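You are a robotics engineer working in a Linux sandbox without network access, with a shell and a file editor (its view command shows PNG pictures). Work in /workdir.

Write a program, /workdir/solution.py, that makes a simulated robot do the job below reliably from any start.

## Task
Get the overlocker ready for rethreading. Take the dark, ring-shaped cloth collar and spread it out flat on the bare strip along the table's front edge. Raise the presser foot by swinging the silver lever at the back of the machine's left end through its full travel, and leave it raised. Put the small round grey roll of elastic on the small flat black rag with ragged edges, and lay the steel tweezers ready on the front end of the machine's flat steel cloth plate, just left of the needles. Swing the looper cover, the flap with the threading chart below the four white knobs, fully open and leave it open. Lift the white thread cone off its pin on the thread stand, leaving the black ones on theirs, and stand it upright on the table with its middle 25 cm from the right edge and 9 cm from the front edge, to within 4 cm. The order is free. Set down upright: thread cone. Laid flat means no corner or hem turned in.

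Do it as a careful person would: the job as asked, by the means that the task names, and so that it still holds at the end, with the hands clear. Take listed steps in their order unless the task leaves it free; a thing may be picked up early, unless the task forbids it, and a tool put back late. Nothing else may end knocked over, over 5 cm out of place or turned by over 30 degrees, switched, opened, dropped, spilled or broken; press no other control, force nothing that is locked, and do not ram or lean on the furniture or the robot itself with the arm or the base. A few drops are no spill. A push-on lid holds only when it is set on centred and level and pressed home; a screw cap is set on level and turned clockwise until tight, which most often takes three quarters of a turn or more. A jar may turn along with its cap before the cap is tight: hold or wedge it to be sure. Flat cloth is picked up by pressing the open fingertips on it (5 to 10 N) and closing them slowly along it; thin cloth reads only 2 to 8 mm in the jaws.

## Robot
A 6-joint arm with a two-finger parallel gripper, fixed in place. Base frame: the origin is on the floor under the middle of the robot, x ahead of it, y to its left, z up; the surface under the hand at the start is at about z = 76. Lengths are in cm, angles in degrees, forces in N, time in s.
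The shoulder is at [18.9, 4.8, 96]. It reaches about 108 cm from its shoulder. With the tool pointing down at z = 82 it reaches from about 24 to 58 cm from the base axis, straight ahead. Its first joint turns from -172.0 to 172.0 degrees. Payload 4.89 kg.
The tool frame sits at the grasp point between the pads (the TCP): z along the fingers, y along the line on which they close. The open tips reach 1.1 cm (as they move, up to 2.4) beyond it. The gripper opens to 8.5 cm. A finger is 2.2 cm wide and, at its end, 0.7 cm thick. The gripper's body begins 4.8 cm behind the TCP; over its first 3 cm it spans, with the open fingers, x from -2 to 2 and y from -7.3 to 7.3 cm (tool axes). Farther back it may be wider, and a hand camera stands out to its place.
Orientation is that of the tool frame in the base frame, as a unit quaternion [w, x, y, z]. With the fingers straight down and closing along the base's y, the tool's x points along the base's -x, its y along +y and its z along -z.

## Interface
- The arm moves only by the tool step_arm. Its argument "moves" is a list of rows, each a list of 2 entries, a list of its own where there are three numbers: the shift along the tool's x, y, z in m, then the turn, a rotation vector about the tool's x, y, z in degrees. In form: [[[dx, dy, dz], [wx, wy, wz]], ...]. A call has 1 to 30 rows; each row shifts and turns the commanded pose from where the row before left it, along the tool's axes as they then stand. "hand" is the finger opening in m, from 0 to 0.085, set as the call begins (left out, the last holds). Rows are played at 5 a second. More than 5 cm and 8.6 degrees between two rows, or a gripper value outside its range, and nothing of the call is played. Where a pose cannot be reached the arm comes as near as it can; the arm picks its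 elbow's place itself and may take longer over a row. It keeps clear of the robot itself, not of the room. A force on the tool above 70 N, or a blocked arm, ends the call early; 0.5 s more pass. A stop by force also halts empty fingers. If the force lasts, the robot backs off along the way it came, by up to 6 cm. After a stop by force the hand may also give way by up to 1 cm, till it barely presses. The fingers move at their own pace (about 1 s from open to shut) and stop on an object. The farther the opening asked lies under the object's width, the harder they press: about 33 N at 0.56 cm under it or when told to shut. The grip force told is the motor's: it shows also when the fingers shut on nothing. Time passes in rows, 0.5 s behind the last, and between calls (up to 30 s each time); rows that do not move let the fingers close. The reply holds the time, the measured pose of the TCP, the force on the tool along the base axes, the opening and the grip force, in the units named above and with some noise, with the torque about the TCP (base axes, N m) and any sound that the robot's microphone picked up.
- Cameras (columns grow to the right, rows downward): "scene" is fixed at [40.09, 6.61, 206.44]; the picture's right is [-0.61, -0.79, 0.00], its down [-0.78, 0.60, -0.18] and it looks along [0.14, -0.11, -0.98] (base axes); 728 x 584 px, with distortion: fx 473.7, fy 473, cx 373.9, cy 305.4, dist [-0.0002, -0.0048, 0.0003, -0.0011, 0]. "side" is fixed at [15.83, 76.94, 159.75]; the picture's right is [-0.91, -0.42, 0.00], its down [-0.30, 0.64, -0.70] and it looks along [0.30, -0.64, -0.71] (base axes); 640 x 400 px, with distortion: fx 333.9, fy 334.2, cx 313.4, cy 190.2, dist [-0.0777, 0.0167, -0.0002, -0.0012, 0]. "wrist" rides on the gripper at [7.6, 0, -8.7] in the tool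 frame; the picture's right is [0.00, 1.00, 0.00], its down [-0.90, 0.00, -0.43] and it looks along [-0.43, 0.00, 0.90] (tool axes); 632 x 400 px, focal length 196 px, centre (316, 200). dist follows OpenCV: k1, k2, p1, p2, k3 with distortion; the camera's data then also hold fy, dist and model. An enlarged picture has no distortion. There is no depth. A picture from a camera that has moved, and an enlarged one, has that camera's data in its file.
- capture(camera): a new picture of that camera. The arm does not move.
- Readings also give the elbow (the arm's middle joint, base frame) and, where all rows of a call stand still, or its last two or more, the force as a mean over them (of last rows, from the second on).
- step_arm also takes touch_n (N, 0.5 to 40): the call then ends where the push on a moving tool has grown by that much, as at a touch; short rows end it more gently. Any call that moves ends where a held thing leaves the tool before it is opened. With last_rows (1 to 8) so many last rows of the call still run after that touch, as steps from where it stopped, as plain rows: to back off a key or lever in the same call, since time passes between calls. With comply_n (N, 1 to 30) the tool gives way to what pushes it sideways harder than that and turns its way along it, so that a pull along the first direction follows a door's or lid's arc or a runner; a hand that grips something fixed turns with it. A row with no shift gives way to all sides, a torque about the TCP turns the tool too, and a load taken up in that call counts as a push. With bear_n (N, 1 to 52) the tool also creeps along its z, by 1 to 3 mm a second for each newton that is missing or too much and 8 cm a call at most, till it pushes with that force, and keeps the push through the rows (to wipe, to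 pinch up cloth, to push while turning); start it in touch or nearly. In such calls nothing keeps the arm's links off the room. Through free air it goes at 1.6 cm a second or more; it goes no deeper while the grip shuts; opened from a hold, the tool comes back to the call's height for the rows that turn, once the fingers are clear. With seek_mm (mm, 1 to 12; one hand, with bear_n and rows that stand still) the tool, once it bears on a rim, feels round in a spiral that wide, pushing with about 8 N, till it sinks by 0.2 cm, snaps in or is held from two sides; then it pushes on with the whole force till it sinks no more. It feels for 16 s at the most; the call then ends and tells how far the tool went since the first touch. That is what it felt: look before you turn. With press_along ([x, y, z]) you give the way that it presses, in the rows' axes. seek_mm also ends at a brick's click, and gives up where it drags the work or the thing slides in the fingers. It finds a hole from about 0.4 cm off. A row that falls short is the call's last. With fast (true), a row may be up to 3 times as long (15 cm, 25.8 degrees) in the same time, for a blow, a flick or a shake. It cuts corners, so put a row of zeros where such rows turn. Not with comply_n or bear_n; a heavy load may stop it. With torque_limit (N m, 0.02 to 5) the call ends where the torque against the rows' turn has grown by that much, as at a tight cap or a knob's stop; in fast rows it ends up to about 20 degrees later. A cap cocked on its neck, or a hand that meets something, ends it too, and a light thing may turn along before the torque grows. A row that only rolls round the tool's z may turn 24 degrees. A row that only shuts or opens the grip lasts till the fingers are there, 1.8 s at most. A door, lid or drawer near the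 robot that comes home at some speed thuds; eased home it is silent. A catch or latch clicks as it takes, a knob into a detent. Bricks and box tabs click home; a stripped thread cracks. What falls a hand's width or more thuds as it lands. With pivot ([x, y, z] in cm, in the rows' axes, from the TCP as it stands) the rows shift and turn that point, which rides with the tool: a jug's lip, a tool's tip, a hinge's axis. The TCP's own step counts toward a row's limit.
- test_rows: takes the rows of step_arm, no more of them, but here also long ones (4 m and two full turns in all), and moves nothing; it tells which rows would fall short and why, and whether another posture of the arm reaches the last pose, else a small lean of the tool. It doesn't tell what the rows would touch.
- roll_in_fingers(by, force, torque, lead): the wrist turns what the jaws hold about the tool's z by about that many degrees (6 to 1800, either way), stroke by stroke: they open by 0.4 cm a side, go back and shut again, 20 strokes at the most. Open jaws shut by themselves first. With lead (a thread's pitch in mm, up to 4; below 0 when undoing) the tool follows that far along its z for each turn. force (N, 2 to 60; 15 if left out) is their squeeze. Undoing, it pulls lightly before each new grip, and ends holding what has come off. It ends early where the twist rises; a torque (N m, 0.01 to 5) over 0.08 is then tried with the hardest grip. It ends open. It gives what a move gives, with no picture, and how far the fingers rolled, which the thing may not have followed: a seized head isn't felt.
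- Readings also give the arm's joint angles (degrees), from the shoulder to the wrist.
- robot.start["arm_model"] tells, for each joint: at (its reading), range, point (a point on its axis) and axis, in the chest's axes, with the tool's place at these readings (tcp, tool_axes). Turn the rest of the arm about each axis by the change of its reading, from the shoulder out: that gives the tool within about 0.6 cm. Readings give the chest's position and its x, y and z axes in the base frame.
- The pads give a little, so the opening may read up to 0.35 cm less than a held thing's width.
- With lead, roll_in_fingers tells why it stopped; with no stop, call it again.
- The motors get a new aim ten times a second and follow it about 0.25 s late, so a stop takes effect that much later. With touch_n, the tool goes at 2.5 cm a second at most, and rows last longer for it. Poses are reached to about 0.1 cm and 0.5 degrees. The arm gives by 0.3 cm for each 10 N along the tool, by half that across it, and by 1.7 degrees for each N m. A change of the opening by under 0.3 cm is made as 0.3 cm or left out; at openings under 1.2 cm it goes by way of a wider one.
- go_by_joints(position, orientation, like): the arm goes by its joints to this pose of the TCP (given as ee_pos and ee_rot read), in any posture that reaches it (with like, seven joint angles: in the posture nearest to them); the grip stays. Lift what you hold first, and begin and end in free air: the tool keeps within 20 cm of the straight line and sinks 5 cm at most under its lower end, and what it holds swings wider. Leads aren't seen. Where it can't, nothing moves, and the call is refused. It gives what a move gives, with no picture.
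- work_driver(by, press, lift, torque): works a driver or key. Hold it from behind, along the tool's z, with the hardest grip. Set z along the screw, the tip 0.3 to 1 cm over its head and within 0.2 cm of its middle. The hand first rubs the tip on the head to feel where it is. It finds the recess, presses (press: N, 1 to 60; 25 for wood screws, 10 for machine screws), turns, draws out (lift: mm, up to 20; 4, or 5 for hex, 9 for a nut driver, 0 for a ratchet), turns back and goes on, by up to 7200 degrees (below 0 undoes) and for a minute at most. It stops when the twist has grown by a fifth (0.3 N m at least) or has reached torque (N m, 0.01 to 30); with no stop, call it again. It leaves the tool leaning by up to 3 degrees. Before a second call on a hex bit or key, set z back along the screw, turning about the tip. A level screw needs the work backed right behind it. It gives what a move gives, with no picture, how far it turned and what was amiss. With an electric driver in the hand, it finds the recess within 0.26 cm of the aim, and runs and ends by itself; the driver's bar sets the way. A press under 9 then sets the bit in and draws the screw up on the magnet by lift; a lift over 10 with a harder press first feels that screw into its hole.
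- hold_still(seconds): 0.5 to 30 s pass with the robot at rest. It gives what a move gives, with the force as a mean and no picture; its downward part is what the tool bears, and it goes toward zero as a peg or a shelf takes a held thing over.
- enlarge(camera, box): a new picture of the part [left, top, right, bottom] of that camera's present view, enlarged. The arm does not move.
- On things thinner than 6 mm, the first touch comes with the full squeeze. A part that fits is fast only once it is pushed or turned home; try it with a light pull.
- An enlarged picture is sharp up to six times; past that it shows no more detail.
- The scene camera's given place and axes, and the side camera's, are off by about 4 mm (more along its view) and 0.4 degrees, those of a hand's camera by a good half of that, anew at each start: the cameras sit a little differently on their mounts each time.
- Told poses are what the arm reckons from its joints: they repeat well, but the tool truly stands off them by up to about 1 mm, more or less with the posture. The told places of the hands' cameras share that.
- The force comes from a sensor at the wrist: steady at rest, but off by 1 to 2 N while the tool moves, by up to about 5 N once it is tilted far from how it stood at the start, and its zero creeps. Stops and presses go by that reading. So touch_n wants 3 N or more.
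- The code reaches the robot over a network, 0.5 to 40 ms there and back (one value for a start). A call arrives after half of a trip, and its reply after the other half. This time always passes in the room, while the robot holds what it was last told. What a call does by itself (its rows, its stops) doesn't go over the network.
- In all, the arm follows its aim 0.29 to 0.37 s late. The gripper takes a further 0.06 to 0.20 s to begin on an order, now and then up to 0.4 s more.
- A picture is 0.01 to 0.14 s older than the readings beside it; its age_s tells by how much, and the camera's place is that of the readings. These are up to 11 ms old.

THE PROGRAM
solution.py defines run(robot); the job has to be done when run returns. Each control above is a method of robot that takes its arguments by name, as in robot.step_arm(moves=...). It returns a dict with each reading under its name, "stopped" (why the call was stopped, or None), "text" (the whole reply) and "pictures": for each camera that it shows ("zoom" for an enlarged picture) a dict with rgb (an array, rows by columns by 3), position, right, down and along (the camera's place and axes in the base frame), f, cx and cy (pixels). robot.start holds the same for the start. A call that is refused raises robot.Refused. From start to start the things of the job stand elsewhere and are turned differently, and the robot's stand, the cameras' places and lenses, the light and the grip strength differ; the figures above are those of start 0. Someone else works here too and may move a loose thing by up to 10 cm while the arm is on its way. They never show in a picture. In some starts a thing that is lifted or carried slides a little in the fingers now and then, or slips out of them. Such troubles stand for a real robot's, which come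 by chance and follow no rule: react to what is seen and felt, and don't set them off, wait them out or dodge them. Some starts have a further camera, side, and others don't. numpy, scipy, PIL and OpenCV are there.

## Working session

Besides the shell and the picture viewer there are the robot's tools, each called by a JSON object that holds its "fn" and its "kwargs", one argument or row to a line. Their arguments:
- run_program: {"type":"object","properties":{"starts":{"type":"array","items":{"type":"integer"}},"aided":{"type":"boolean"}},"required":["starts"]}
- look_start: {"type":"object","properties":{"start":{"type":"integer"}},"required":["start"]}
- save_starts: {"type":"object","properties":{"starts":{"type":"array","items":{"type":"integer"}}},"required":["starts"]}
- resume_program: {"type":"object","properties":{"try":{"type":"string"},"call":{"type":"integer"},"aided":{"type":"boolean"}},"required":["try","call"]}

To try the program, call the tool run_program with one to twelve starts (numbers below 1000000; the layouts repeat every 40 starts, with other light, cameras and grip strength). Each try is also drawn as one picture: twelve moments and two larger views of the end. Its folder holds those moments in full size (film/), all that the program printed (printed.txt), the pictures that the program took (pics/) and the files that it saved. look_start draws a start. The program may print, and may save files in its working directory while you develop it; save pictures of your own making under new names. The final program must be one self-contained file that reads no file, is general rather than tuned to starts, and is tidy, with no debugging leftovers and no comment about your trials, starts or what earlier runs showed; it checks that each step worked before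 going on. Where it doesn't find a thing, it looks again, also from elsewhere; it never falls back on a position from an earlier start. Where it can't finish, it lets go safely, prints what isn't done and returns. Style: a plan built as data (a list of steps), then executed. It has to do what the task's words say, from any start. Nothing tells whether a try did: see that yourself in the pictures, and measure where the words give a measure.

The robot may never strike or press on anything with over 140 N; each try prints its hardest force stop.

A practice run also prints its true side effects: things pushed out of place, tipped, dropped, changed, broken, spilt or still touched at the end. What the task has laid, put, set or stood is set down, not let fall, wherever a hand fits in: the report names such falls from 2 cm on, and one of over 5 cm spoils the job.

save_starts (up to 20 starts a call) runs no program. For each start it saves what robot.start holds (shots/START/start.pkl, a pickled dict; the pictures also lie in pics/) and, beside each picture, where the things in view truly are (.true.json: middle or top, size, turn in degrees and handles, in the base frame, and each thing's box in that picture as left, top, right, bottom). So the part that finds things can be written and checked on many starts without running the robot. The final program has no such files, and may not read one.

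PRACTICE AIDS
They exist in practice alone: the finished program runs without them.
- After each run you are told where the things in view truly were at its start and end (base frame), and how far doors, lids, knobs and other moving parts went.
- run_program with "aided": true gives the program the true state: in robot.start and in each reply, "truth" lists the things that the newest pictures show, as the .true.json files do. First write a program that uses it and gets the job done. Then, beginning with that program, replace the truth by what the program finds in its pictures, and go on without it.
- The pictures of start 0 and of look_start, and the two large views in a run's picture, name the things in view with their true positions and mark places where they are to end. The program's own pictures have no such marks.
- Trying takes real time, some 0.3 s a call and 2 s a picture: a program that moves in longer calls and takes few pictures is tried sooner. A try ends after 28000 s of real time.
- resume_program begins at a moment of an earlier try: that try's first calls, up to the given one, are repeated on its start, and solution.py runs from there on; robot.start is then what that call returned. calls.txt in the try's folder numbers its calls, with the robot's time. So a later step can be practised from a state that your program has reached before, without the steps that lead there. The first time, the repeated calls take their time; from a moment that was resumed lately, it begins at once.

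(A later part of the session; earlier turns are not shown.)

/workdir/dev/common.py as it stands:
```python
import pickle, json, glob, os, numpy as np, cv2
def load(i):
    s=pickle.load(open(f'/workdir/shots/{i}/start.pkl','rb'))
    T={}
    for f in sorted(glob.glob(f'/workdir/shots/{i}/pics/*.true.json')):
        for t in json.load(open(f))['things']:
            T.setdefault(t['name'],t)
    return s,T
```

```bash
cd /workdir/dev; cat >> common.py <<'E'
def table_pose(T):
    """(yaw, t): base = Rz(yaw) @ model + t ; model = start-0 base coords"""
    t=T['sewing table front']; a=np.radians(t['yaw']+90)
    R=Rz(a); return a, np.array(t['top'])-R@np.array([35.5,-9,76.])
def Rz(a):
    c,s=np.cos(a),np.sin(a); return np.array([[c,-s,0],[s,c,0],[0,0,1.]])
def to_model(T,p):
    a,t=table_pose(T); return (np.asarray(p,float)-t)@Rz(a)
E
python3 -c "
from common import *
np.set_printoptions(precision=1,suppress=True,linewidth=200)
for i in range(40):
    s,T=load(i)
    a,t=table_pose(T)
    f=lambda n,k='centre': to_model(T,T[n][k]) if n in T else None
    print(i,'yaw %.0f'%np.degrees(a),'base',to_model(T,[0,0,0])[:2],'cam',to_model(T,s['pictures']['scene']['position']),'ee',to_model(T,s['ee_pos']),'roll',f('elastic roll')[:2],'tw',f('tweezers')[:2],(T['tweezers']['yaw']-np.degrees(a)+180)%360-180,'cone',f('part-used thread cone'),'rag',f('rag')[:2],'collar',f('collar'),len(s['pictures']))
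print(set(n for i in range(40) for n in load(i)[1]))
"
```

```text
0 yaw 0 base [0. 0.] cam [ 40.1   6.6 206.4] ee [ 31.8 -31.  117.3] roll [ 51.1 -24.2] tw [ 42.6 -24.4] -69.0 cone [ 78.2 -57.4  98.4] rag [ 60.2 -47.3] collar [63.3 -1.9 80.2] 3
1 yaw 0 base [0. 0.] cam [ 27.2  46.5 230.4] ee [ 35.2 -43.6 119. ] roll [ 53.8 -27.6] tw [ 46.3 -26.4] -56.0 cone [ 78.2 -57.4  98.4] rag [ 60.3 -47.3] collar [63.3 -1.9 80.2] 3
2 yaw 0 base [  0. -20.] cam [ 76.3  -2.  202.7] ee [ 57.8  -7.2 114.9] roll [ 50.7 -24. ] tw [ 40.1 -27.6] 164.0 cone [ 78.2 -57.4  98.4] rag [ 60.3 -47.3] collar [63.3 -1.9 80.2] 3
3 yaw 45 base [ 0. 10.] cam [ 44.7 -45.  201.8] ee [ 18.1 -43.1 117.1] roll [ 40.3 -34.2] tw [ 48.4 -28.1] 76.0 cone [ 78.3 -57.4  98.4] rag [ 60.2 -47.3] collar [63.3 -1.9 80.2] 3
4 yaw 45 base [  0. -20.] cam [ 26.7  18.8 205.1] ee [ 44.5 -36.5 123.7] roll [ 54.4 -32.5] tw [ 43.4 -31.9] -17.0 cone [ 78.2 -57.4  98.4] rag [ 60.2 -47.3] collar [63.3 -1.9 80.2] 3
5 yaw 0 base [  0. -20.] cam [ 35.  -48.2 201.6] ee [ 39.4   6.4 122.4] roll [ 43.4 -25.5] tw [ 54.9 -24.9] 81.0 cone [ 78.2 -57.4  98.4] rag [ 60.3 -47.3] collar [63.3 -1.9 80.2] 3
6 yaw 0 base [-5.  5.] cam [ 41.6   1.7 206.8] ee [ 33.4 -30.1 118.2] roll [ 43.2 -28.4] tw [ 57.2 -27.4] -82.0 cone [ 78.2 -57.4  98.4] rag [ 60.2 -47.3] collar [63.3 -1.9 80.2] 3
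7 yaw 0 base [ -5. -15.] cam [ 53.6   2.7 208.7] ee [ 40.4 -35.6 123. ] roll [ 50.  -28.9] tw [ 40.6 -29.3] 118.0 cone [ 78.2 -57.4  98.4] rag [ 60.2 -47.3] collar [63.3 -1.9 80.2] 3
8 yaw 0 base [  0. -10.] cam [ 29.7 -48.  199.8] ee [ 41.2   8.7 120.5] roll [ 53.  -32.9] tw [ 45.7 -28.7] 61.0 cone [ 78.2 -57.4  98.4] rag [ 60.3 -47.3] collar [63.3 -1.9 80.2] 3
9 yaw 0 base [ 0. 10.] cam [ 31.   32.  199.3] ee [ 46.3 -21.6 117.5] roll [ 51.8 -33.3] tw [ 42.8 -29.4] 43.0 cone [ 78.2 -57.4  98.4] rag [ 60.2 -47.3] collar [63.3 -1.9 80.2] 3
10 yaw 0 base [  0. -10.] cam [ 12.4 -36.6 200.8] ee [ 44.4   6.6 122.4] roll [ 46.5 -21.4] tw [ 57.2 -27.4] -82.0 cone [ 78.2 -57.4  98.4] rag [ 60.2 -47.3] collar [63.3 -1.9 80.2] 3
11 yaw 0 base [  0. -20.] cam [ 29.1 -34.5 203.6] ee [ 44.   14.8 117.1] roll [ 49.8 -22.3] tw [ 57.2 -27.4] -82.0 cone [ 78.2 -57.4  98.4] rag [ 60.3 -47.3] collar [63.3 -1.9 80.2] 3
12 yaw 0 base [  0. -30.] cam [ 70.5  -7.5 204.6] ee [ 49.6  -9.  117.5] roll [ 51.7 -24.8] tw [ 57.2 -27.4] -82.0 cone [ 78.2 -57.4  98.4] rag [ 60.3 -47.3] collar [63.3 -1.9 80.2] 3
13 yaw 0 base [  0. -10.] cam [ 43.  -43.7 202.9] ee [ 27.  -44.9 121.2] roll [ 52.3 -25. ] tw [ 40.8 -21.6] 130.0 cone [ 78.2 -57.4  98.4] rag [ 60.2 -47.3] collar [63.3 -1.9 80.2] 3
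14 yaw 0 base [ 0. 10.] cam [ 72.6 -16.9 204.3] ee [ 49.3 -16.6 122.3] roll [ 47.8 -27.3] tw [ 57.2 -27.4] -82.0 cone [ 78.2 -57.4  98.4] rag [ 60.2 -47.3] collar [63.3 -1.9 80.2] 3
15 yaw 0 base [  0. -20.] cam [  8.5  16.7 198.9] ee [ 53.2 -37.8 120.9] roll [ 50.6 -27.6] tw [ 57.2 -27.4] -82.0 cone [ 78.2 -57.4  98.4] rag [ 60.3 -47.3] collar [63.3 -1.9 80.2] 3
16 yaw 0 base [  0. -10.] cam [ 43.7 -45.2 204.7] ee [ 42.5  11.1 124.4] roll [ 45.1 -22.8] tw [ 57.2 -27.4] -82.0 cone [ 78.2 -57.4  98.4] rag [ 60.2 -47.3] collar [63.3 -1.9 80.2] 3
17 yaw 0 base [ 0. 10.] cam [ 40.5 -40.  203.9] ee [ 54.8  -1.8 121.5] roll [ 46.2 -23.4] tw [ 57.2 -27.4] -82.0 cone [ 78.2 -57.4  98.4] rag [ 60.2 -47.3] collar [63.3 -1.9 80.2] 3
18 yaw 0 base [  0. -10.] cam [ 53.3  -4.4 209.3] ee [ 45.9   2.  122.9] roll [ 53.  -27.2] tw [ 42.8 -27.4] -99.0 cone [ 78.2 -57.4  98.4] rag [ 60.2 -47.3] collar [63.3 -1.9 80.2] 3
19 yaw 0 base [ 0. 10.] cam [  7.7 -53.5 231.4] ee [ 55.3  -8.1 116. ] roll [ 53.8 -27.6] tw [ 44.9 -26.8] 44.0 cone [ 78.2 -57.4  98.4] rag [ 60.2 -47.3] collar [63.3 -1.9 80.2] 3
20 yaw 0 base [  0. -30.] cam [ 63.1   5.1 205.2] ee [ 43.7 -11.5 114.8] roll [ 50.2 -22.7] tw [ 41.9 -22.3] 72.0 cone [ 78.2 -57.4  98.4] rag [ 60.3 -47.3] collar [63.3 -1.9 80.2] 3
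21 yaw 0 base [  0. -20.] cam [ 32.4 -52.  199.1] ee [ 36.2  10.6 121.4] roll [ 52.  -27.3] tw [ 41.6 -23.8] 116.0 cone [ 78.2 -57.4  98.4] rag [ 60.3 -47.3] collar [63.3 -1.9 80.2] 3
22 yaw 0 base [  0. -20.] cam [ 35.7  34.1 201.8] ee [ 45.2 -34.6 124.8] roll [ 52.2 -26.1] tw [ 39.8 -24.6] -155.0 cone [ 78.2 -57.4  98.4] rag [ 60.3 -47.3] collar [63.3 -1.9 80.2] 3
23 yaw 0 base [  0. -10.] cam [  8.8 -49.8 232.1] ee [ 54.7   2.1 118.5] roll [ 50.3 -26.2] tw [ 45.7 -30.1] -85.0 cone [ 78.2 -57.4  98.4] rag [ 60.2 -47.3] collar [63.3 -1.9 80.2] 3
24 yaw 0 base [  0. -20.] cam [ 62.2  30.5 198.8] ee [ 60.1 -32.  115.8] roll [ 47.  -28.9] tw [ 57.2 -27.4] -82.0 cone [ 78.2 -57.4  98.4] rag [ 60.3 -47.3] collar [63.3 -1.9 80.2] 3
25 yaw 0 base [  0. -10.] cam [ 18.6 -42.8 201. ] ee [ 46.    1.7 122.8] roll [ 51.1 -29.4] tw [ 57.2 -27.4] -82.0 cone [ 78.2 -57.4  98.4] rag [ 60.2 -47.3] collar [63.3 -1.9 80.2] 3
26 yaw 0 base [  0. -10.] cam [ 14.3  18.  199.9] ee [ 33.3 -43.2 117. ] roll [ 42.1 -27.8] tw [ 57.2 -27.4] -82.0 cone [ 78.2 -57.4  98.4] rag [ 60.2 -47.3] collar [63.3 -1.9 80.2] 3
27 yaw 0 base [  0. -10.] cam [ 39.  -43.8 201.9] ee [ 39.  -42.  118.8] roll [ 53.9 -33.2] tw [ 44.  -32.6] -71.0 cone [ 78.2 -57.4  98.4] rag [ 60.2 -47.3] collar [63.3 -1.9 80.2] 3
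28 yaw 0 base [  0. -10.] cam [ 31.1 -47.2 200. ] ee [ 57.2   3.2 119.5] roll [ 45.7 -26. ] tw [ 57.2 -27.4] -82.0 cone [ 78.2 -57.4  98.4] rag [ 60.2 -47.3] collar [63.3 -1.9 80.2] 3
29 yaw 0 base [  0. -10.] cam [ 36.   -6.9 207.4] ee [ 50.5   6.5 119.7] roll [ 45.4 -28.6] tw [ 57.2 -27.4] -82.0 cone [ 78.2 -57.4  98.4] rag [ 60.2 -47.3] collar [63.3 -1.9 80.2] 3
30 yaw 0 base [  0. -20.] cam [ 43.3   6.3 207.1] ee [ 53.  -38.4 120.8] roll [ 47.4 -22.1] tw [ 54.4 -16.2] 82.0 cone [ 78.2 -57.4  98.4] rag [ 60.3 -47.3] collar [63.3 -1.9 80.2] 3
31 yaw 0 base [0. 0.] cam [ 54.6   2.2 207.4] ee [ 43.8 -35.  121.2] roll [ 50.1 -26.3] tw [ 55.6 -30.6] -86.0 cone [ 78.2 -57.4  98.4] rag [ 60.2 -47.3] collar [63.3 -1.9 80.2] 3
32 yaw 0 base [  0. -20.] cam [ 30.6 -44.5 200.8] ee [ 42.8  -1.8 118.4] roll [ 53.8 -27.6] tw [ 41.5 -26.8] 46.0 cone [ 78.2 -57.4  98.4] rag [ 60.3 -47.3] collar [63.3 -1.9 80.2] 3
33 yaw 0 base [  0. -10.] cam [ 38.8  -0.7 210.3] ee [ 45.3 -40.5 124.5] roll [ 49.8 -28.9] tw [ 57.2 -27.4] -82.0 cone [ 78.2 -57.4  98.4] rag [ 60.3 -47.3] collar [63.3 -1.9 80.2] 3
34 yaw 0 base [-5. -5.] cam [ 60.8   3.8 205.9] ee [ 51.   -3.5 116.2] roll [ 45.2 -22. ] tw [ 57.2 -27.4] -82.0 cone [ 78.2 -57.4  98.4] rag [ 60.3 -47.3] collar [63.3 -1.9 80.2] 3
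35 yaw 0 base [ 0. 20.] cam [ 28.4  33.8 200.1] ee [ 11.3 -26.  122.7] roll [ 43.7 -29.5] tw [ 52.9 -31.6] -117.0 cone [ 78.2 -57.4  98.4] rag [ 60.2 -47.3] collar [63.3 -1.9 80.2] 3
36 yaw 0 base [  0. -20.] cam [ 28.1   8.6 205. ] ee [ 58.7 -21.3 114.1] roll [ 49.8 -30.7] tw [ 45.2 -24.8] 91.0 cone [ 78.2 -57.4  98.4] rag [ 60.3 -47.3] collar [63.3 -1.9 80.2] 3
37 yaw 0 base [  0. -10.] cam [ 30.6  20.6 202.7] ee [ 53.9 -25.6 118.6] roll [ 46. -29.] tw [ 50.6 -29.1] -93.0 cone [ 78.2 -57.4  98.4] rag [ 60.2 -47.3] collar [63.3 -1.9 80.2] 3
38 yaw 0 base [  0. -20.] cam [ 57.9   3.8 207.7] ee [ 46.6 -28.6 122.3] roll [ 52.5 -33.4] tw [ 45.4 -27.9] 81.0 cone [ 78.2 -57.4  98.4] rag [ 60.3 -47.3] collar [63.3 -1.9 80.2] 3
39 yaw 0 base [-5.  5.] cam [ 43.7 -45.5 201.1] ee [ 18.  -46.1 117.5] roll [ 44.8 -26. ] tw [ 57.2 -27.4] -82.0 cone [ 78.2 -57.4  98.4] rag [ 60.3 -47.3] collar [63.3 -1.9 80.2] 3
{'sewing table front', 'rag', 'cloth plate', 'collar', 'oil plug', 'lower looper tension knob', 'foot lifter lever', 'lamp head', 'machine thread', 'elastic roll', 'upper looper tension knob', 'left needle tension knob', 'part-used thread cone', 'foot pressure screw', 'tweezers arm', 'lamp button', 'right needle tension knob', 'tweezers', 'lamp neck', 'looper cover', 'cone thread', 'needle magnet', 'needle bar'}
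```

```bash
cd /workdir/dev; python3 -c "
from common import *
np.set_printoptions(precision=1,suppress=True,linewidth=200)
seen=set()
for i in range(40):
    s,T=load(i)
    a,t=table_pose(T)
    if abs(a)>0.01: continue
    for n in ['oil plug','foot pressure screw','lamp button','lamp neck','cone thread','needle magnet','needle bar']:
        if n in T and n not in seen:
            seen.add(n); print(i,t,T[n])
"
python3 - <<'E'
import cv2, numpy as np
ims=[cv2.resize(cv2.imread(f'/workdir/shots/{i}/pics/000_scene.png'),(485,389),interpolation=cv2.INTER_AREA) for i in [1,2,3,4,5,8,12,19,23,24,35,39]]
cv2.imwrite('/workdir/dev/m.png',np.vstack([np.hstack(ims[k*4:k*4+4]) for k in range(3)]))
E
```

```text
1 [0. 0. 0.] {'name': 'needle magnet', 'centre': [70.4, -36.5, 98.8], 'size': [3.7, 3.2, 1.2], 'yaw': -70.0, 'tilt': 0, 'foot_top_z': [98.2, 99.4], 'box': [360, 156, 372, 168]}
2 [ 0. 20.  0.] {'name': 'oil plug', 'centre': [77.4, -0.5, 99.6], 'size': [2.6, 2.6, 0.6], 'yaw': -90.0, 'tilt': 0, 'foot_top_z': [99.3, 99.9], 'box': [275, 430, 289, 444]}
2 [ 0. 20.  0.] {'name': 'foot pressure screw', 'centre': [75.8, 9.0, 100.6], 'handles': [[75.8, 9.0, 101.4]], 'moves': 'turns', 'axis': [0.0, 0.0, -1.0], 'pivot': [75.8, 9.0, 99.2], 'now': 0.0, 'shut_open': [-180.0, 180.0], 'box': [326, 448, 338, 461]}
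2 [ 0. 20.  0.] {'name': 'lamp neck', 'centre': [74.7, -3.2, 105.2], 'handles': [[72.1, 1.6, 107.8]], 'moves': 'turns', 'axis': [0.0, 0.0, 1.0], 'pivot': [77.2, -10.7, 101.2], 'now': 0.0, 'shut_open': [-25.0, 70.0], 'box': [228, 399, 323, 423]}
15 [ 0. 20.  0.] {'name': 'lamp button', 'centre': [76.7, -15.3, 100.9], 'moves': 'slides', 'axis': [0.0, 0.0, -1.0], 'now': -0.0, 'shut_open': [0.0, 0.2]}
18 [ 0. 10.  0.] {'name': 'needle bar', 'centre': [69.1, -1.6, 87.6], 'moves': 'slides', 'axis': [0.0, 0.0, -1.0], 'now': 0.0, 'shut_open': [0.0, 2.0]}
```

View /workdir/dev/m.png

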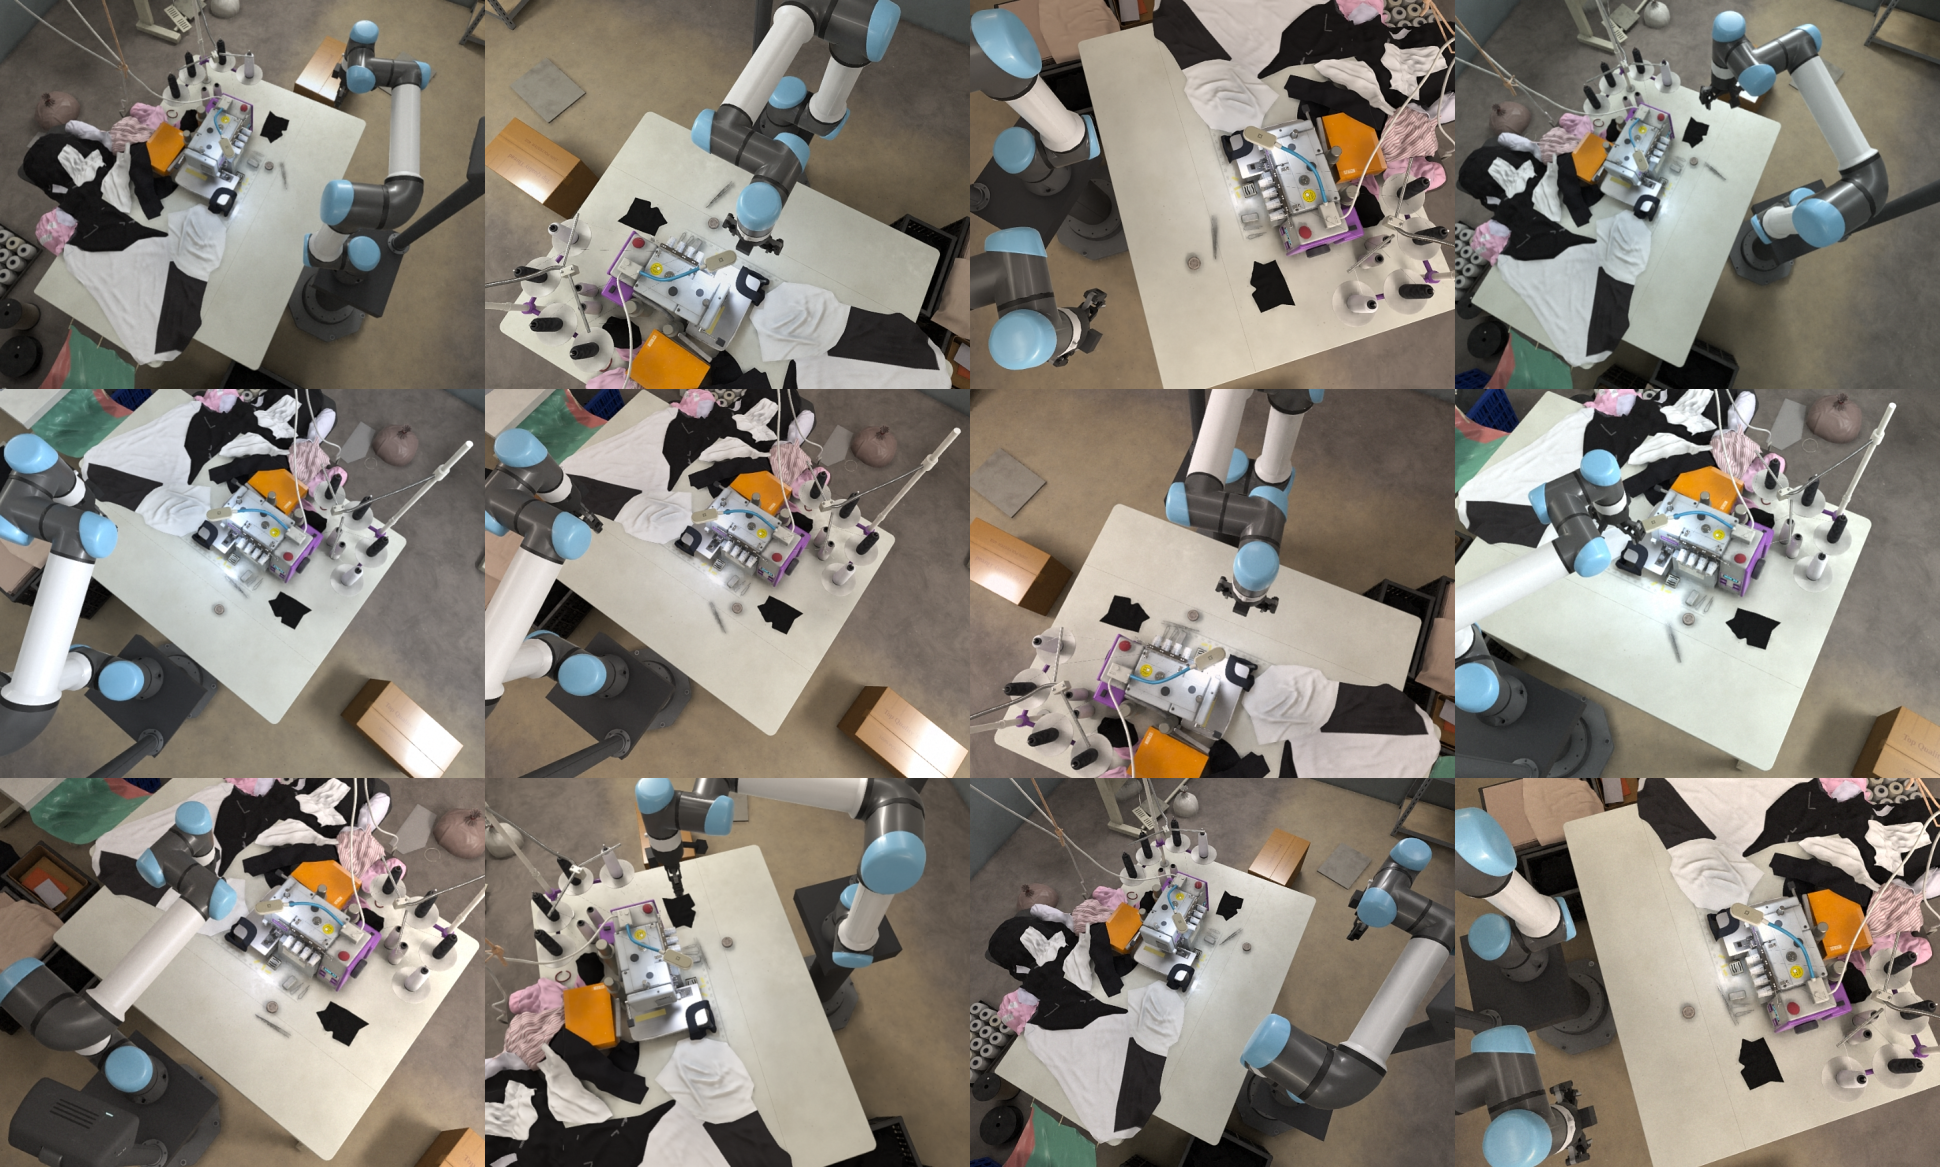

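```bash
cd /workdir; cat > dev/lib0.py <<'E'
import numpy as np, cv2, pickle, time
from scipy.spatial.transform import Rotation as Rot
def Rz(a):
    c,s=np.cos(a),np.sin(a); return np.array([[c,-s,0],[s,c,0],[0,0,1.]])
def q2R(q): return Rot.from_quat([q[1],q[2],q[3],q[0]]).as_matrix()
def R2q(R):
    x,y,z,w=Rot.from_matrix(R).as_quat(); return [float(w),float(x),float(y),float(z)]
def unit(v):
    v=np.asarray(v,float); return v/np.linalg.norm(v)
def frame(z,x):
    z=unit(z); x=np.asarray(x,float); x=unit(x-z*(x@z)); return np.c_[x,np.cross(z,x),z]
DOWN=frame([0,0,-1],[-1,0,0])
class Arm:
    def __init__(s,robot):
        s.r=robot; s.last=robot.start
    def pose(s): return np.array(s.last['ee_pos'],float), q2R(s.last['ee_rot'])
    def rows(s,way,step=4.0,turn=7.5):
        p,R=s.pose(); rows=[]
        for (q,Q) in way:
            q=np.asarray(q,float); Q=R if Q is None else Q
            w=Rot.from_matrix(R.T@Q).as_rotvec()
            n=max(1,int(np.ceil(max(np.linalg.norm(q-p)/step,np.degrees(np.linalg.norm(w))/turn))))
            d=(q-p)/n; dR=Rot.from_rotvec(w/n).as_matrix()
            for k in range(n):
                rows.append([(R.T@d/100).tolist(),np.degrees(w/n).tolist()]); R=R@dR
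            p=q;R=Q
        return rows
    def go(s,*way,step=4.0,turn=7.5,**kw):
        rows=s.rows(way,step,turn)
        for k in range(0,len(rows),30):
            s.last=s.r.step_arm(moves=rows[k:k+30],**kw)
            if s.last['stopped']: print('STOP',s.last['stopped']); break
        L=s.last
        print('go',np.round(way[-1][0],1),'->',L['ee_pos'],'F',L['force'],'open',L['opening'],'J',L['joint angles'],'t',L['clock'],list(L.get('pictures',{})))
        return L
    def still(s,n=1,**kw):
        s.last=s.r.step_arm(moves=[[[0,0,0],[0,0,0]]]*n,**kw); L=s.last
        print('still',L['ee_pos'],'F',L['force'],'open',L['opening'],L['grasp_force'],L['stopped']); return L
E
cat > dev/mk.sh <<'E'
#!/bin/bash
cat /workdir/dev/lib0.py "$1" > /workdir/solution.py
E
chmod +x dev/mk.sh
cat > dev/e1.py <<'E'
def run(robot):
    A=Arm(robot)
    r=robot.enlarge(camera='scene',box=[300,200,440,330]); print(r['text'], r.keys())
    robot.enlarge(camera='scene',box=[420,30,540,150])
    robot.enlarge(camera='side',box=[220,80,340,190])
    robot.enlarge(camera='side',box=[260,10,360,90])
    def look(cam,target,up=(0,0,1)):
        # put wrist camera at cam looking at target, fingers on the far/upper side
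        a=unit(np.array(target,float)-cam)
        right=unit(np.cross(np.array(up,float),a)); down=np.cross(a,right)
        C=np.c_[right,down,a]
        Ct=np.c_[[0,1,0],[-.9015,0,-.4327],[-.4327,0,.9015]]
        R=C@Ct.T
        p=np.array(cam,float)-R@np.array([7.6,0,-8.7])
        return p,R
    def shot(p,R):
        r=A.go((p,R)); print(r['text'])
        r=robot.capture(camera='wrist'); print(r['text'])
    shot([45,-24,100],DOWN)
    shot([50,-24,92],frame([1,0,-1],[-1,0,0]))
    shot([50,-5,92],frame([1,0,-1],[-1,0,0]))
    shot([50,-5,92],DOWN)
    shot([56,0,96],DOWN)
    shot([56,12,105],DOWN)
    shot([72,12,105],frame([0.3,-0.3,-1],[0,1,0]))
    robot.capture(camera='side')
    shot([80,10,102],frame([0.3,-0.6,-1],[0,1,0]))
    robot.capture(camera='side')
    robot.capture(camera='scene')
    shot([56,12,105],DOWN)
    shot([45,-10,105],DOWN)
    shot([50,-50,105],DOWN)
    shot([62,-55,105],frame([1,0,-0.7],[-1,0,0]))
    robot.capture(camera='side')
    robot.capture(camera='scene')
E
dev/mk.sh dev/e1.py
```

```text
(no output)
```

{"fn": "run_program", "kwargs": {
  "starts": [0],
  "aided": true
}}

```text
start 0: the program ran to its end; ended at 26 s after 33 calls; force stops 0; side effects: none; picture: runs/003_start0/film.png
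truly, at the start (base frame, cm): collar middle [63.3, -1.9, 80.2], its own corners [[61.8, 0.7, 76.1], [60.1, -6.4, 77.1], [66.8, -6.6, 82.6], [68.8, 2.4, 76.3]], 67% lying open; sewing table front top [35.5, -9.0, 76.0], turned -90.0 degrees; foot lifter lever middle [83.0, -5.2, 95.0], turned to -0.0 degrees (shut 0.0, open 40.0); elastic roll middle [51.1, -24.2, 76.6], turned 83.0 degrees; rag middle [60.2, -47.3, 76.2], its own corners [[58.2, -38.6, 76.1], [55.3, -53.9, 76.2], [65.9, -54.8, 76.1], [64.4, -40.1, 76.1]], 100% lying open; tweezers middle [42.6, -24.4, 76.4], turned -69.0 degrees; cloth plate top [66.0, -7.0, 82.5], turned -90.0 degrees; looper cover middle [66.7, -23.4, 84.5], turned to -0.0 degrees (shut 0.0, open 80.0); part-used thread cone middle [78.2, -57.4, 98.4], turned -30.0 degrees; lamp head middle [65.2, -12.2, 108.6], turned to 0.0 degrees (shut -50.0, open 50.0); machine thread middle [70.8, -38.5, 106.5]; lower looper tension knob middle [65.8, -29.5, 93.7], turned to 0.0 degrees (shut -120.0, open 120.0); upper looper tension knob middle [65.8, -26.3, 93.7], turned to 0.0 degrees (shut -120.0, open 120.0); right needle tension knob middle [65.8, -23.1, 93.7], turned to 0.0 degrees (shut -120.0, open 120.0); tweezers arm middle [41.9, -24.4, 76.4], turned to -0.0 degrees (shut 0.0, open 4.0); left needle tension knob middle [65.8, -19.9, 93.7], turned to 0.0 degrees (shut -120.0, open 120.0)
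truly, at the end (base frame, cm): collar middle [63.3, -1.9, 80.2], its own corners [[61.8, 0.7, 76.1], [60.1, -6.4, 77.1], [66.8, -6.6, 82.6], [68.8, 2.4, 76.3]], 67% lying open; sewing table front top [35.5, -9.0, 76.0], turned -90.0 degrees; foot lifter lever middle [83.0, -5.2, 95.0], turned to -0.0 degrees (shut 0.0, open 40.0); elastic roll middle [51.1, -24.2, 76.6], turned 83.0 degrees; rag middle [60.2, -47.3, 76.2], its own corners [[58.2, -38.6, 76.1], [55.3, -53.9, 76.2], [65.9, -54.8, 76.1], [64.4, -40.1, 76.1]], 100% lying open; tweezers middle [42.6, -24.4, 76.4], turned -69.0 degrees; cloth plate top [66.0, -7.0, 82.5], turned -90.0 degrees; looper cover middle [66.7, -23.4, 84.5], turned to -0.0 degrees (shut 0.0, open 80.0); part-used thread cone middle [78.2, -57.4, 98.4], turned -30.0 degrees; cone thread middle [75.6, -51.7, 108.8]; machine thread middle [70.8, -38.5, 106.5]; needle magnet middle [70.4, -36.5, 98.8], turned -70.0 degrees; machine thread middle [74.2, -35.7, 106.5]; cone thread middle [85.7, -51.1, 108.9]; lamp button middle [76.7, -35.3, 100.9], slid to -0.0 (shut 0.0, open 0.2); handwheel middle [75.0, -41.6, 87.0], turned to 0.0 degrees (shut 0.0, open 360.0)
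truly, parts that move: foot lifter lever turns from 0 (shut) to 40 (open) degrees: -0 at the start, -0 to -0 on the way, -0 at the end; looper cover turns from 0 (shut) to 80 (open) degrees: -0 at the start, -0 to -0 on the way, -0 at the end; lamp head turns from -50 (shut) to 50 (open) degrees: 0 at the start, 0 to 0 on the way, 0 at the end; lower looper tension knob turns from -120 (shut) to 120 (open) degrees: 0 at the start, 0 to 0 on the way, 0 at the end; upper looper tension knob turns from -120 (shut) to 120 (open) degrees: 0 at the start, 0 to 0 on the way, 0 at the end; right needle tension knob turns from -120 (shut) to 120 (open) degrees: 0 at the start, 0 to 0 on the way, 0 at the end; tweezers arm turns from 0 (shut) to 4 (open) degrees: -0 at the start, -0 to -0 on the way, -0 at the end; left needle tension knob turns from -120 (shut) to 120 (open) degrees: 0 at the start, 0 to 0 on the way, 0 at the end
t: [-0.19, -0.14, 0.01]
opening: 8.52
grasp_force: 0.1
joint angles: [7.2, 33.0, 0.0, 74.4, 119.8, 121.7, 98.1]
elbow: [28.91, 3.61, 131.7]
joints allow a turn about the tool's z of: [70.0, -270.0]
chest position: [0.01, 0.0, 96.01]
chest axes: [[1.0, 0.0, 0.0], [0.0, 1.0, 0.0], [0.0, 0.0, 1.0]]
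taken
go [ 56  12 105] -> [55.95, 11.95, 104.94] F [-0.1, -0.5, -1.0] open 8.52 J [-1.6, 2.0, 0.0, 101.7, 103.8, 90.2, -1.6] t 19.0 []
clock: 19.0
ee_pos: [55.95, 11.95, 104.94]
ee_rot: [0.0, 0.0, 1.0, -0.002]
force: [-0.1, -0.5, -1.0]
moment: [0.06, -0.01, -0.01]
opening: 8.52
grasp_force: 0.0
joint angles: [-1.6, 2.0, 0.0, 101.7, 103.8, 90.2, -1.6]
elbow: [7.5, 0.69, 138.49]
joints allow a turn about the tool's z of: [170.0, -170.0]
chest position: [0.01, 0.0, 96.01]
chest axes: [[1.0, 0.0, -0.0001], [0.0, 1.0, 0.0], [0.0001, 0.0, 1.0]]
taken
go [ 45 -10 105] -> [45.07, -9.99, 104.92] F [0.0, 0.2, -0.3] open 8.52 J [-33.9, -14.2, 0.0, 116.1, 102.0, 89.8, -33.9] t 21.1 []
clock: 21.1
ee_pos: [45.07, -9.99, 104.92]
ee_rot: [0.002, 0.0, 1.0, 0.002]
force: [0.0, 0.2, -0.3]
moment: [-0.03, 0.01, 0.0]
opening: 8.52
grasp_force: 0.0
joint angles: [-33.9, -14.2, 0.0, 116.1, 102.0, 89.8, -33.9]
elbow: [-2.32, 6.41, 137.2]
joints allow a turn about the tool's z of: [210.0, -140.0]
chest position: [0.01, 0.0, 96.01]
chest axes: [[1.0, -0.0001, 0.0], [0.0001, 1.0, 0.0], [0.0, 0.0, 1.0]]
taken
go [ 50 -50 105] -> [50.12, -50.08, 105.03] F [0.0, -0.3, -0.5] open 8.52 J [-60.2, 23.0, 0.0, 75.6, 98.6, 89.9, -60.2] t 24.0 []
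clock: 24.0
ee_pos: [50.12, -50.08, 105.03]
ee_rot: [0.0, 0.0, 1.0, 0.001]
force: [0.0, -0.3, -0.5]
moment: [0.04, 0.01, 0.0]
opening: 8.52
grasp_force: 0.0
joint angles: [-60.2, 23.0, 0.0, 75.6, 98.6, 89.9, -60.2]
elbow: [14.9, -14.12, 135.11]
joints allow a turn about the tool's z of: [230.0, -110.0]
chest position: [0.01, -0.01, 96.01]
chest axes: [[1.0, -0.0001, 0.0], [0.0001, 1.0, 0.0001], [0.0, -0.0001, 1.0]]
taken
go [ 62 -55 105] -> [62.04, -54.97, 105.07] F [-2.2, -1.0, -1.7] open 8.52 J [-68.3, 29.6, 0.0, 88.5, 145.8, 40.9, -55.5] t 26.3 []
clock: 26.3
ee_pos: [62.04, -54.97, 105.07]
ee_rot: [0.459, 0.0, 0.889, -0.002]
force: [-2.2, -1.0, -1.7]
moment: [0.03, -0.33, 0.14]
opening: 8.52
grasp_force: 0.1
joint angles: [-68.3, 29.6, 0.0, 88.5, 145.8, 40.9, -55.5]
elbow: [14.4, -19.3, 132.9]
joints allow a turn about the tool's z of: [230.0, -120.0]
chest position: [0.01, 0.0, 96.01]
chest axes: [[1.0, 0.0, 0.0], [0.0, 1.0, 0.0], [0.0, 0.0, 1.0]]
taken
```

```bash
cd /workdir; ls runs/003_start0 runs/003_start0/*/; cat runs/003_start0/calls.txt | cut -c1-150; head -40 runs/003_start0/printed.txt; cat runs/003_start0/pics/001*.json
```

```text
runs/003_start0:
calls.txt
film
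film.png
pics
printed.txt
solution.py

runs/003_start0/film/:
00_0s.png
01_6s.png
02_6s.png
03_14s.png
04_16s.png
05_16s.png
06_21s.png
07_21s.png
08_26s.png
09_26s.png
10_26s.png
11_26s.png

runs/003_start0/pics/:
000_scene.json
000_scene.png
000_side.json
000_side.png
000_wrist.json
000_wrist.png
001_zoom.json
001_zoom.png
002_zoom.json
002_zoom.png
003_zoom.json
003_zoom.png
004_zoom.json
004_zoom.png
006_wrist.json
006_wrist.png
008_wrist.json
008_wrist.png
011_wrist.json
011_wrist.png
013_wrist.json
013_wrist.png
015_wrist.json
015_wrist.png
017_wrist.json
017_wrist.png
020_wrist.json
020_wrist.png
021_side.json
021_side.png
023_wrist.json
023_wrist.png
024_side.json
024_side.png
025_scene.json
025_scene.png
027_wrist.json
027_wrist.png
030_wrist.json
030_wrist.png
032_wrist.json
032_wrist.png
035_wrist.json
035_wrist.png
036_side.json
036_side.png
037_scene.json
037_scene.png
1 0.1 s enlarge
2 0.1 s enlarge
3 0.1 s enlarge
4 0.1 s enlarge
5 2.0 s step_arm
6 2.0 s capture
7 4.1 s step_arm
8 4.1 s capture
9 5.8 s step_arm
10 5.8 s capture
11 7.9 s step_arm
12 7.9 s capture
13 9.2 s step_arm
14 9.2 s capture
15 10.7 s step_arm
16 10.7 s capture
17 14.1 s step_arm
18 14.2 s capture
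19 14.2 s capture
20 15.4 s step_arm
21 15.5 s capture
22 15.5 s capture
23 15.5 s capture
24 19.0 s step_arm
25 19.0 s capture
26 21.1 s step_arm
27 21.1 s capture
28 24.0 s step_arm
29 24.0 s capture
30 26.3 s step_arm
31 26.3 s capture
32 26.4 s capture
33 26.4 s capture
4.46 times; it has an f, cx and cy of its own dict_keys(['stopped', 'text', '4.46 times; it has an f, cx and cy of its own', 'truth', 'pictures'])
go [ 45 -24 100] -> [45.01, -23.94, 100.01] F [0.4, -0.6, 0.1] open 8.52 J [-48.6, -3.7, 0.0, 114.9, 111.1, 90.0, -48.6] t 2.0 []
clock: 2.0
ee_pos: [45.01, -23.94, 100.01]
ee_rot: [-0.001, 0.0, 1.0, 0.0]
force: [0.4, -0.6, 0.1]
moment: [0.09, 0.05, 0.0]
opening: 8.52
grasp_force: 0.1
joint angles: [-48.6, -3.7, 0.0, 114.9, 111.1, 90.0, -48.6]
elbow: [4.69, 2.48, 138.4]
joints allow a turn about the tool's z of: [220.0, -120.0]
chest position: [0.01, 0.0, 96.01]
chest axes: [[1.0, 0.0, 0.0], [0.0, 1.0, 0.0], [0.0, 0.0, 1.0]]
taken
go [ 50 -24  92] -> [49.98, -24.06, 92.07] F [-1.7, -0.8, -0.8] open 8.52 J [-63.5, 4.8, 0.0, 143.2, 172.0, 50.9, -55.0] t 4.1 []
clock: 4.1
ee_pos: [49.98, -24.06, 92.07]
ee_rot: [0.382, -0.002, 0.924, -0.001]
force: [-1.7, -0.8, -0.8]
moment: [0.04, -0.21, 0.1]
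opening: 8.52
grasp_force: 0.0
joint angles: [-63.5, 4.8, 0.0, 143.2, 172.0, 50.9, -55.0]
elbow: [8.21, -2.79, 138.39]
joints allow a turn about the tool's z of: [230.0, -120.0]
chest position: [0.01, 0.0, 96.01]
chest axes: [[1.0, 0.0, 0.0], [0.0, 1.0, 0.0], [0.0, 0.0, 1.0]]
taken
go [50 -5 92] -> [50.04, -4.98, 92.01] F [-1.8, -1.2, -0.7] open 8.52 J [-39.8, -0.7, 0.0, 155.9, 193.2, 63.1, -30.2] t 5.8 []
clock: 5.8
ee_pos: [50.04, -4.98, 92.01]
ee_rot: [0.385, 0.002, 0.923, -0.001]
force: [-1.8, -1.2, -0.7]
moment: [0.11, -0.22, 0.15]
opening: 8.52
grasp_force: 0.0
joint angles: [-39.8, -0.7, 0.0, 155.9, 193.2, 63.1, -30.2]
elbow: [6.1, 0.91, 138.5]
joints allow a turn about the tool's z of: [200.0, -140.0]
{"position": [40.09, 6.61, 206.44], "right": [-0.6078, -0.7941, 0.0], "down": [-0.7817, 0.5983, -0.1758], "along": [0.1396, -0.1069, -0.9844], "f": 2113.3, "cx": 380.9, "cy": 471.3, "age_s": 0.06}
```

View /workdir/runs/003_start0/film.png

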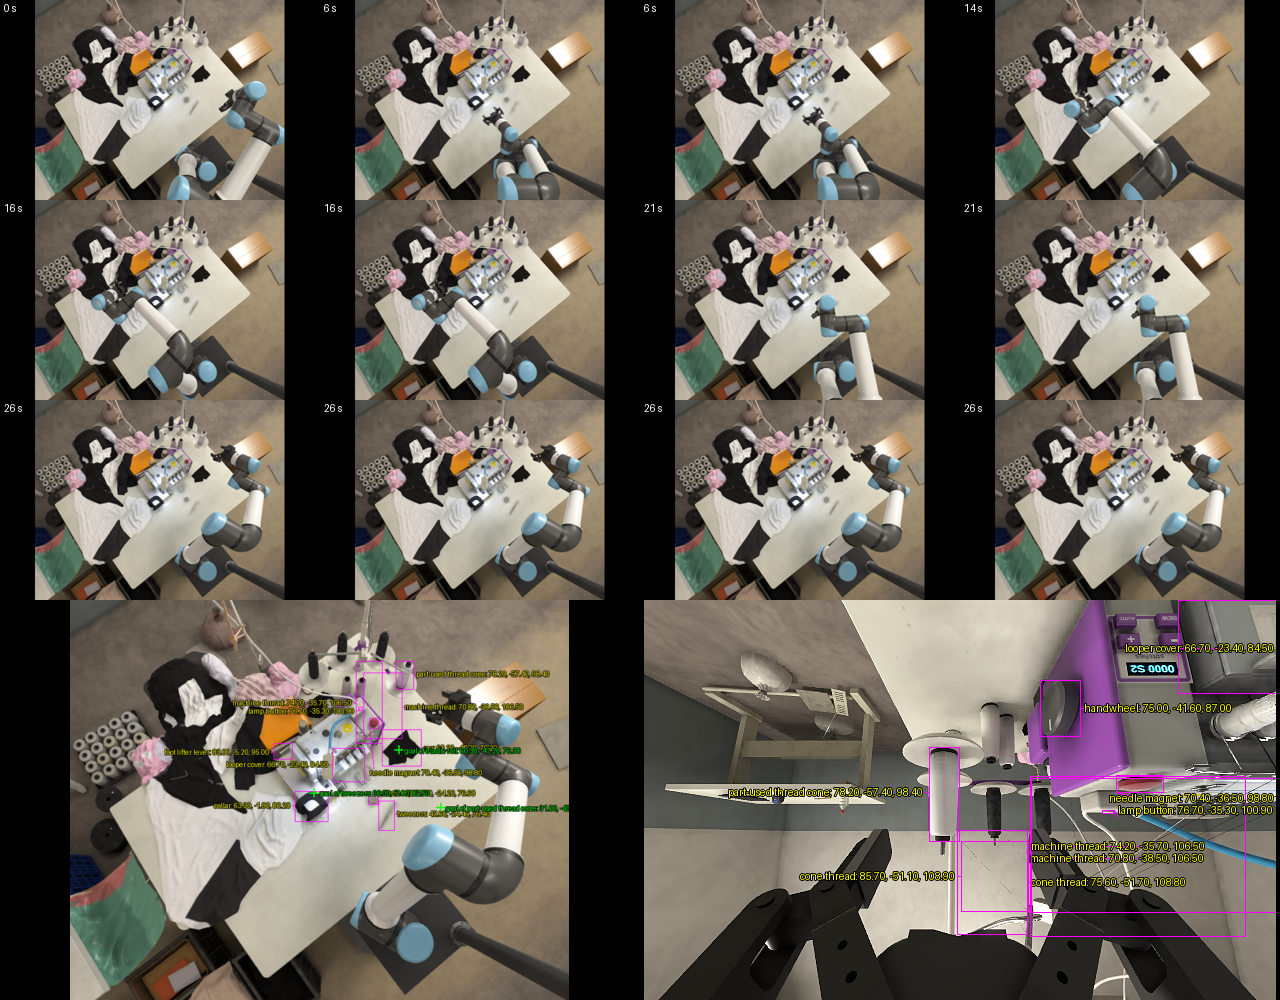

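```bash
cd /workdir; cat > dev/mont.py <<'E'
import sys, cv2, numpy as np
# mont.py out cols scale [r]file...
out=sys.argv[1]; cols=int(sys.argv[2]); H=int(sys.argv[3])
ims=[]
for f in sys.argv[4:]:
    rot=f.startswith('r:'); f=f[2:] if rot else f
    im=cv2.imread(f)
    if rot: im=im[::-1,::-1].copy()
    s=H/im.shape[0]; im=cv2.resize(im,None,fx=s,fy=s,interpolation=cv2.INTER_CUBIC if s>1 else cv2.INTER_AREA)
    cv2.putText(im,f.split('/')[-1][:-4],(4,14),0,0.45,(0,255,255),1)
    ims.append(im)
W=max(i.shape[1] for i in ims); H=max(i.shape[0] for i in ims)
ims=[cv2.copyMakeBorder(i,0,H-i.shape[0],0,W-i.shape[1],0) for i in ims]
while len(ims)%cols: ims.append(np.zeros_like(ims[0]))
cv2.imwrite(out,np.vstack([np.hstack(ims[k:k+cols]) for k in range(0,len(ims),cols)]))
E
P=runs/003_start0/pics; python3 dev/mont.py dev/m.png 2 600 $P/001_zoom.png $P/002_zoom.png $P/003_zoom.png $P/004_zoom.png;  python3 dev/mont.py dev/m2.png 2 560 r:$P/008_wrist.png r:$P/011_wrist.png r:$P/013_wrist.png r:$P/015_wrist.png r:$P/020_wrist.png r:$P/023_wrist.png
```

```text
(no output)
```

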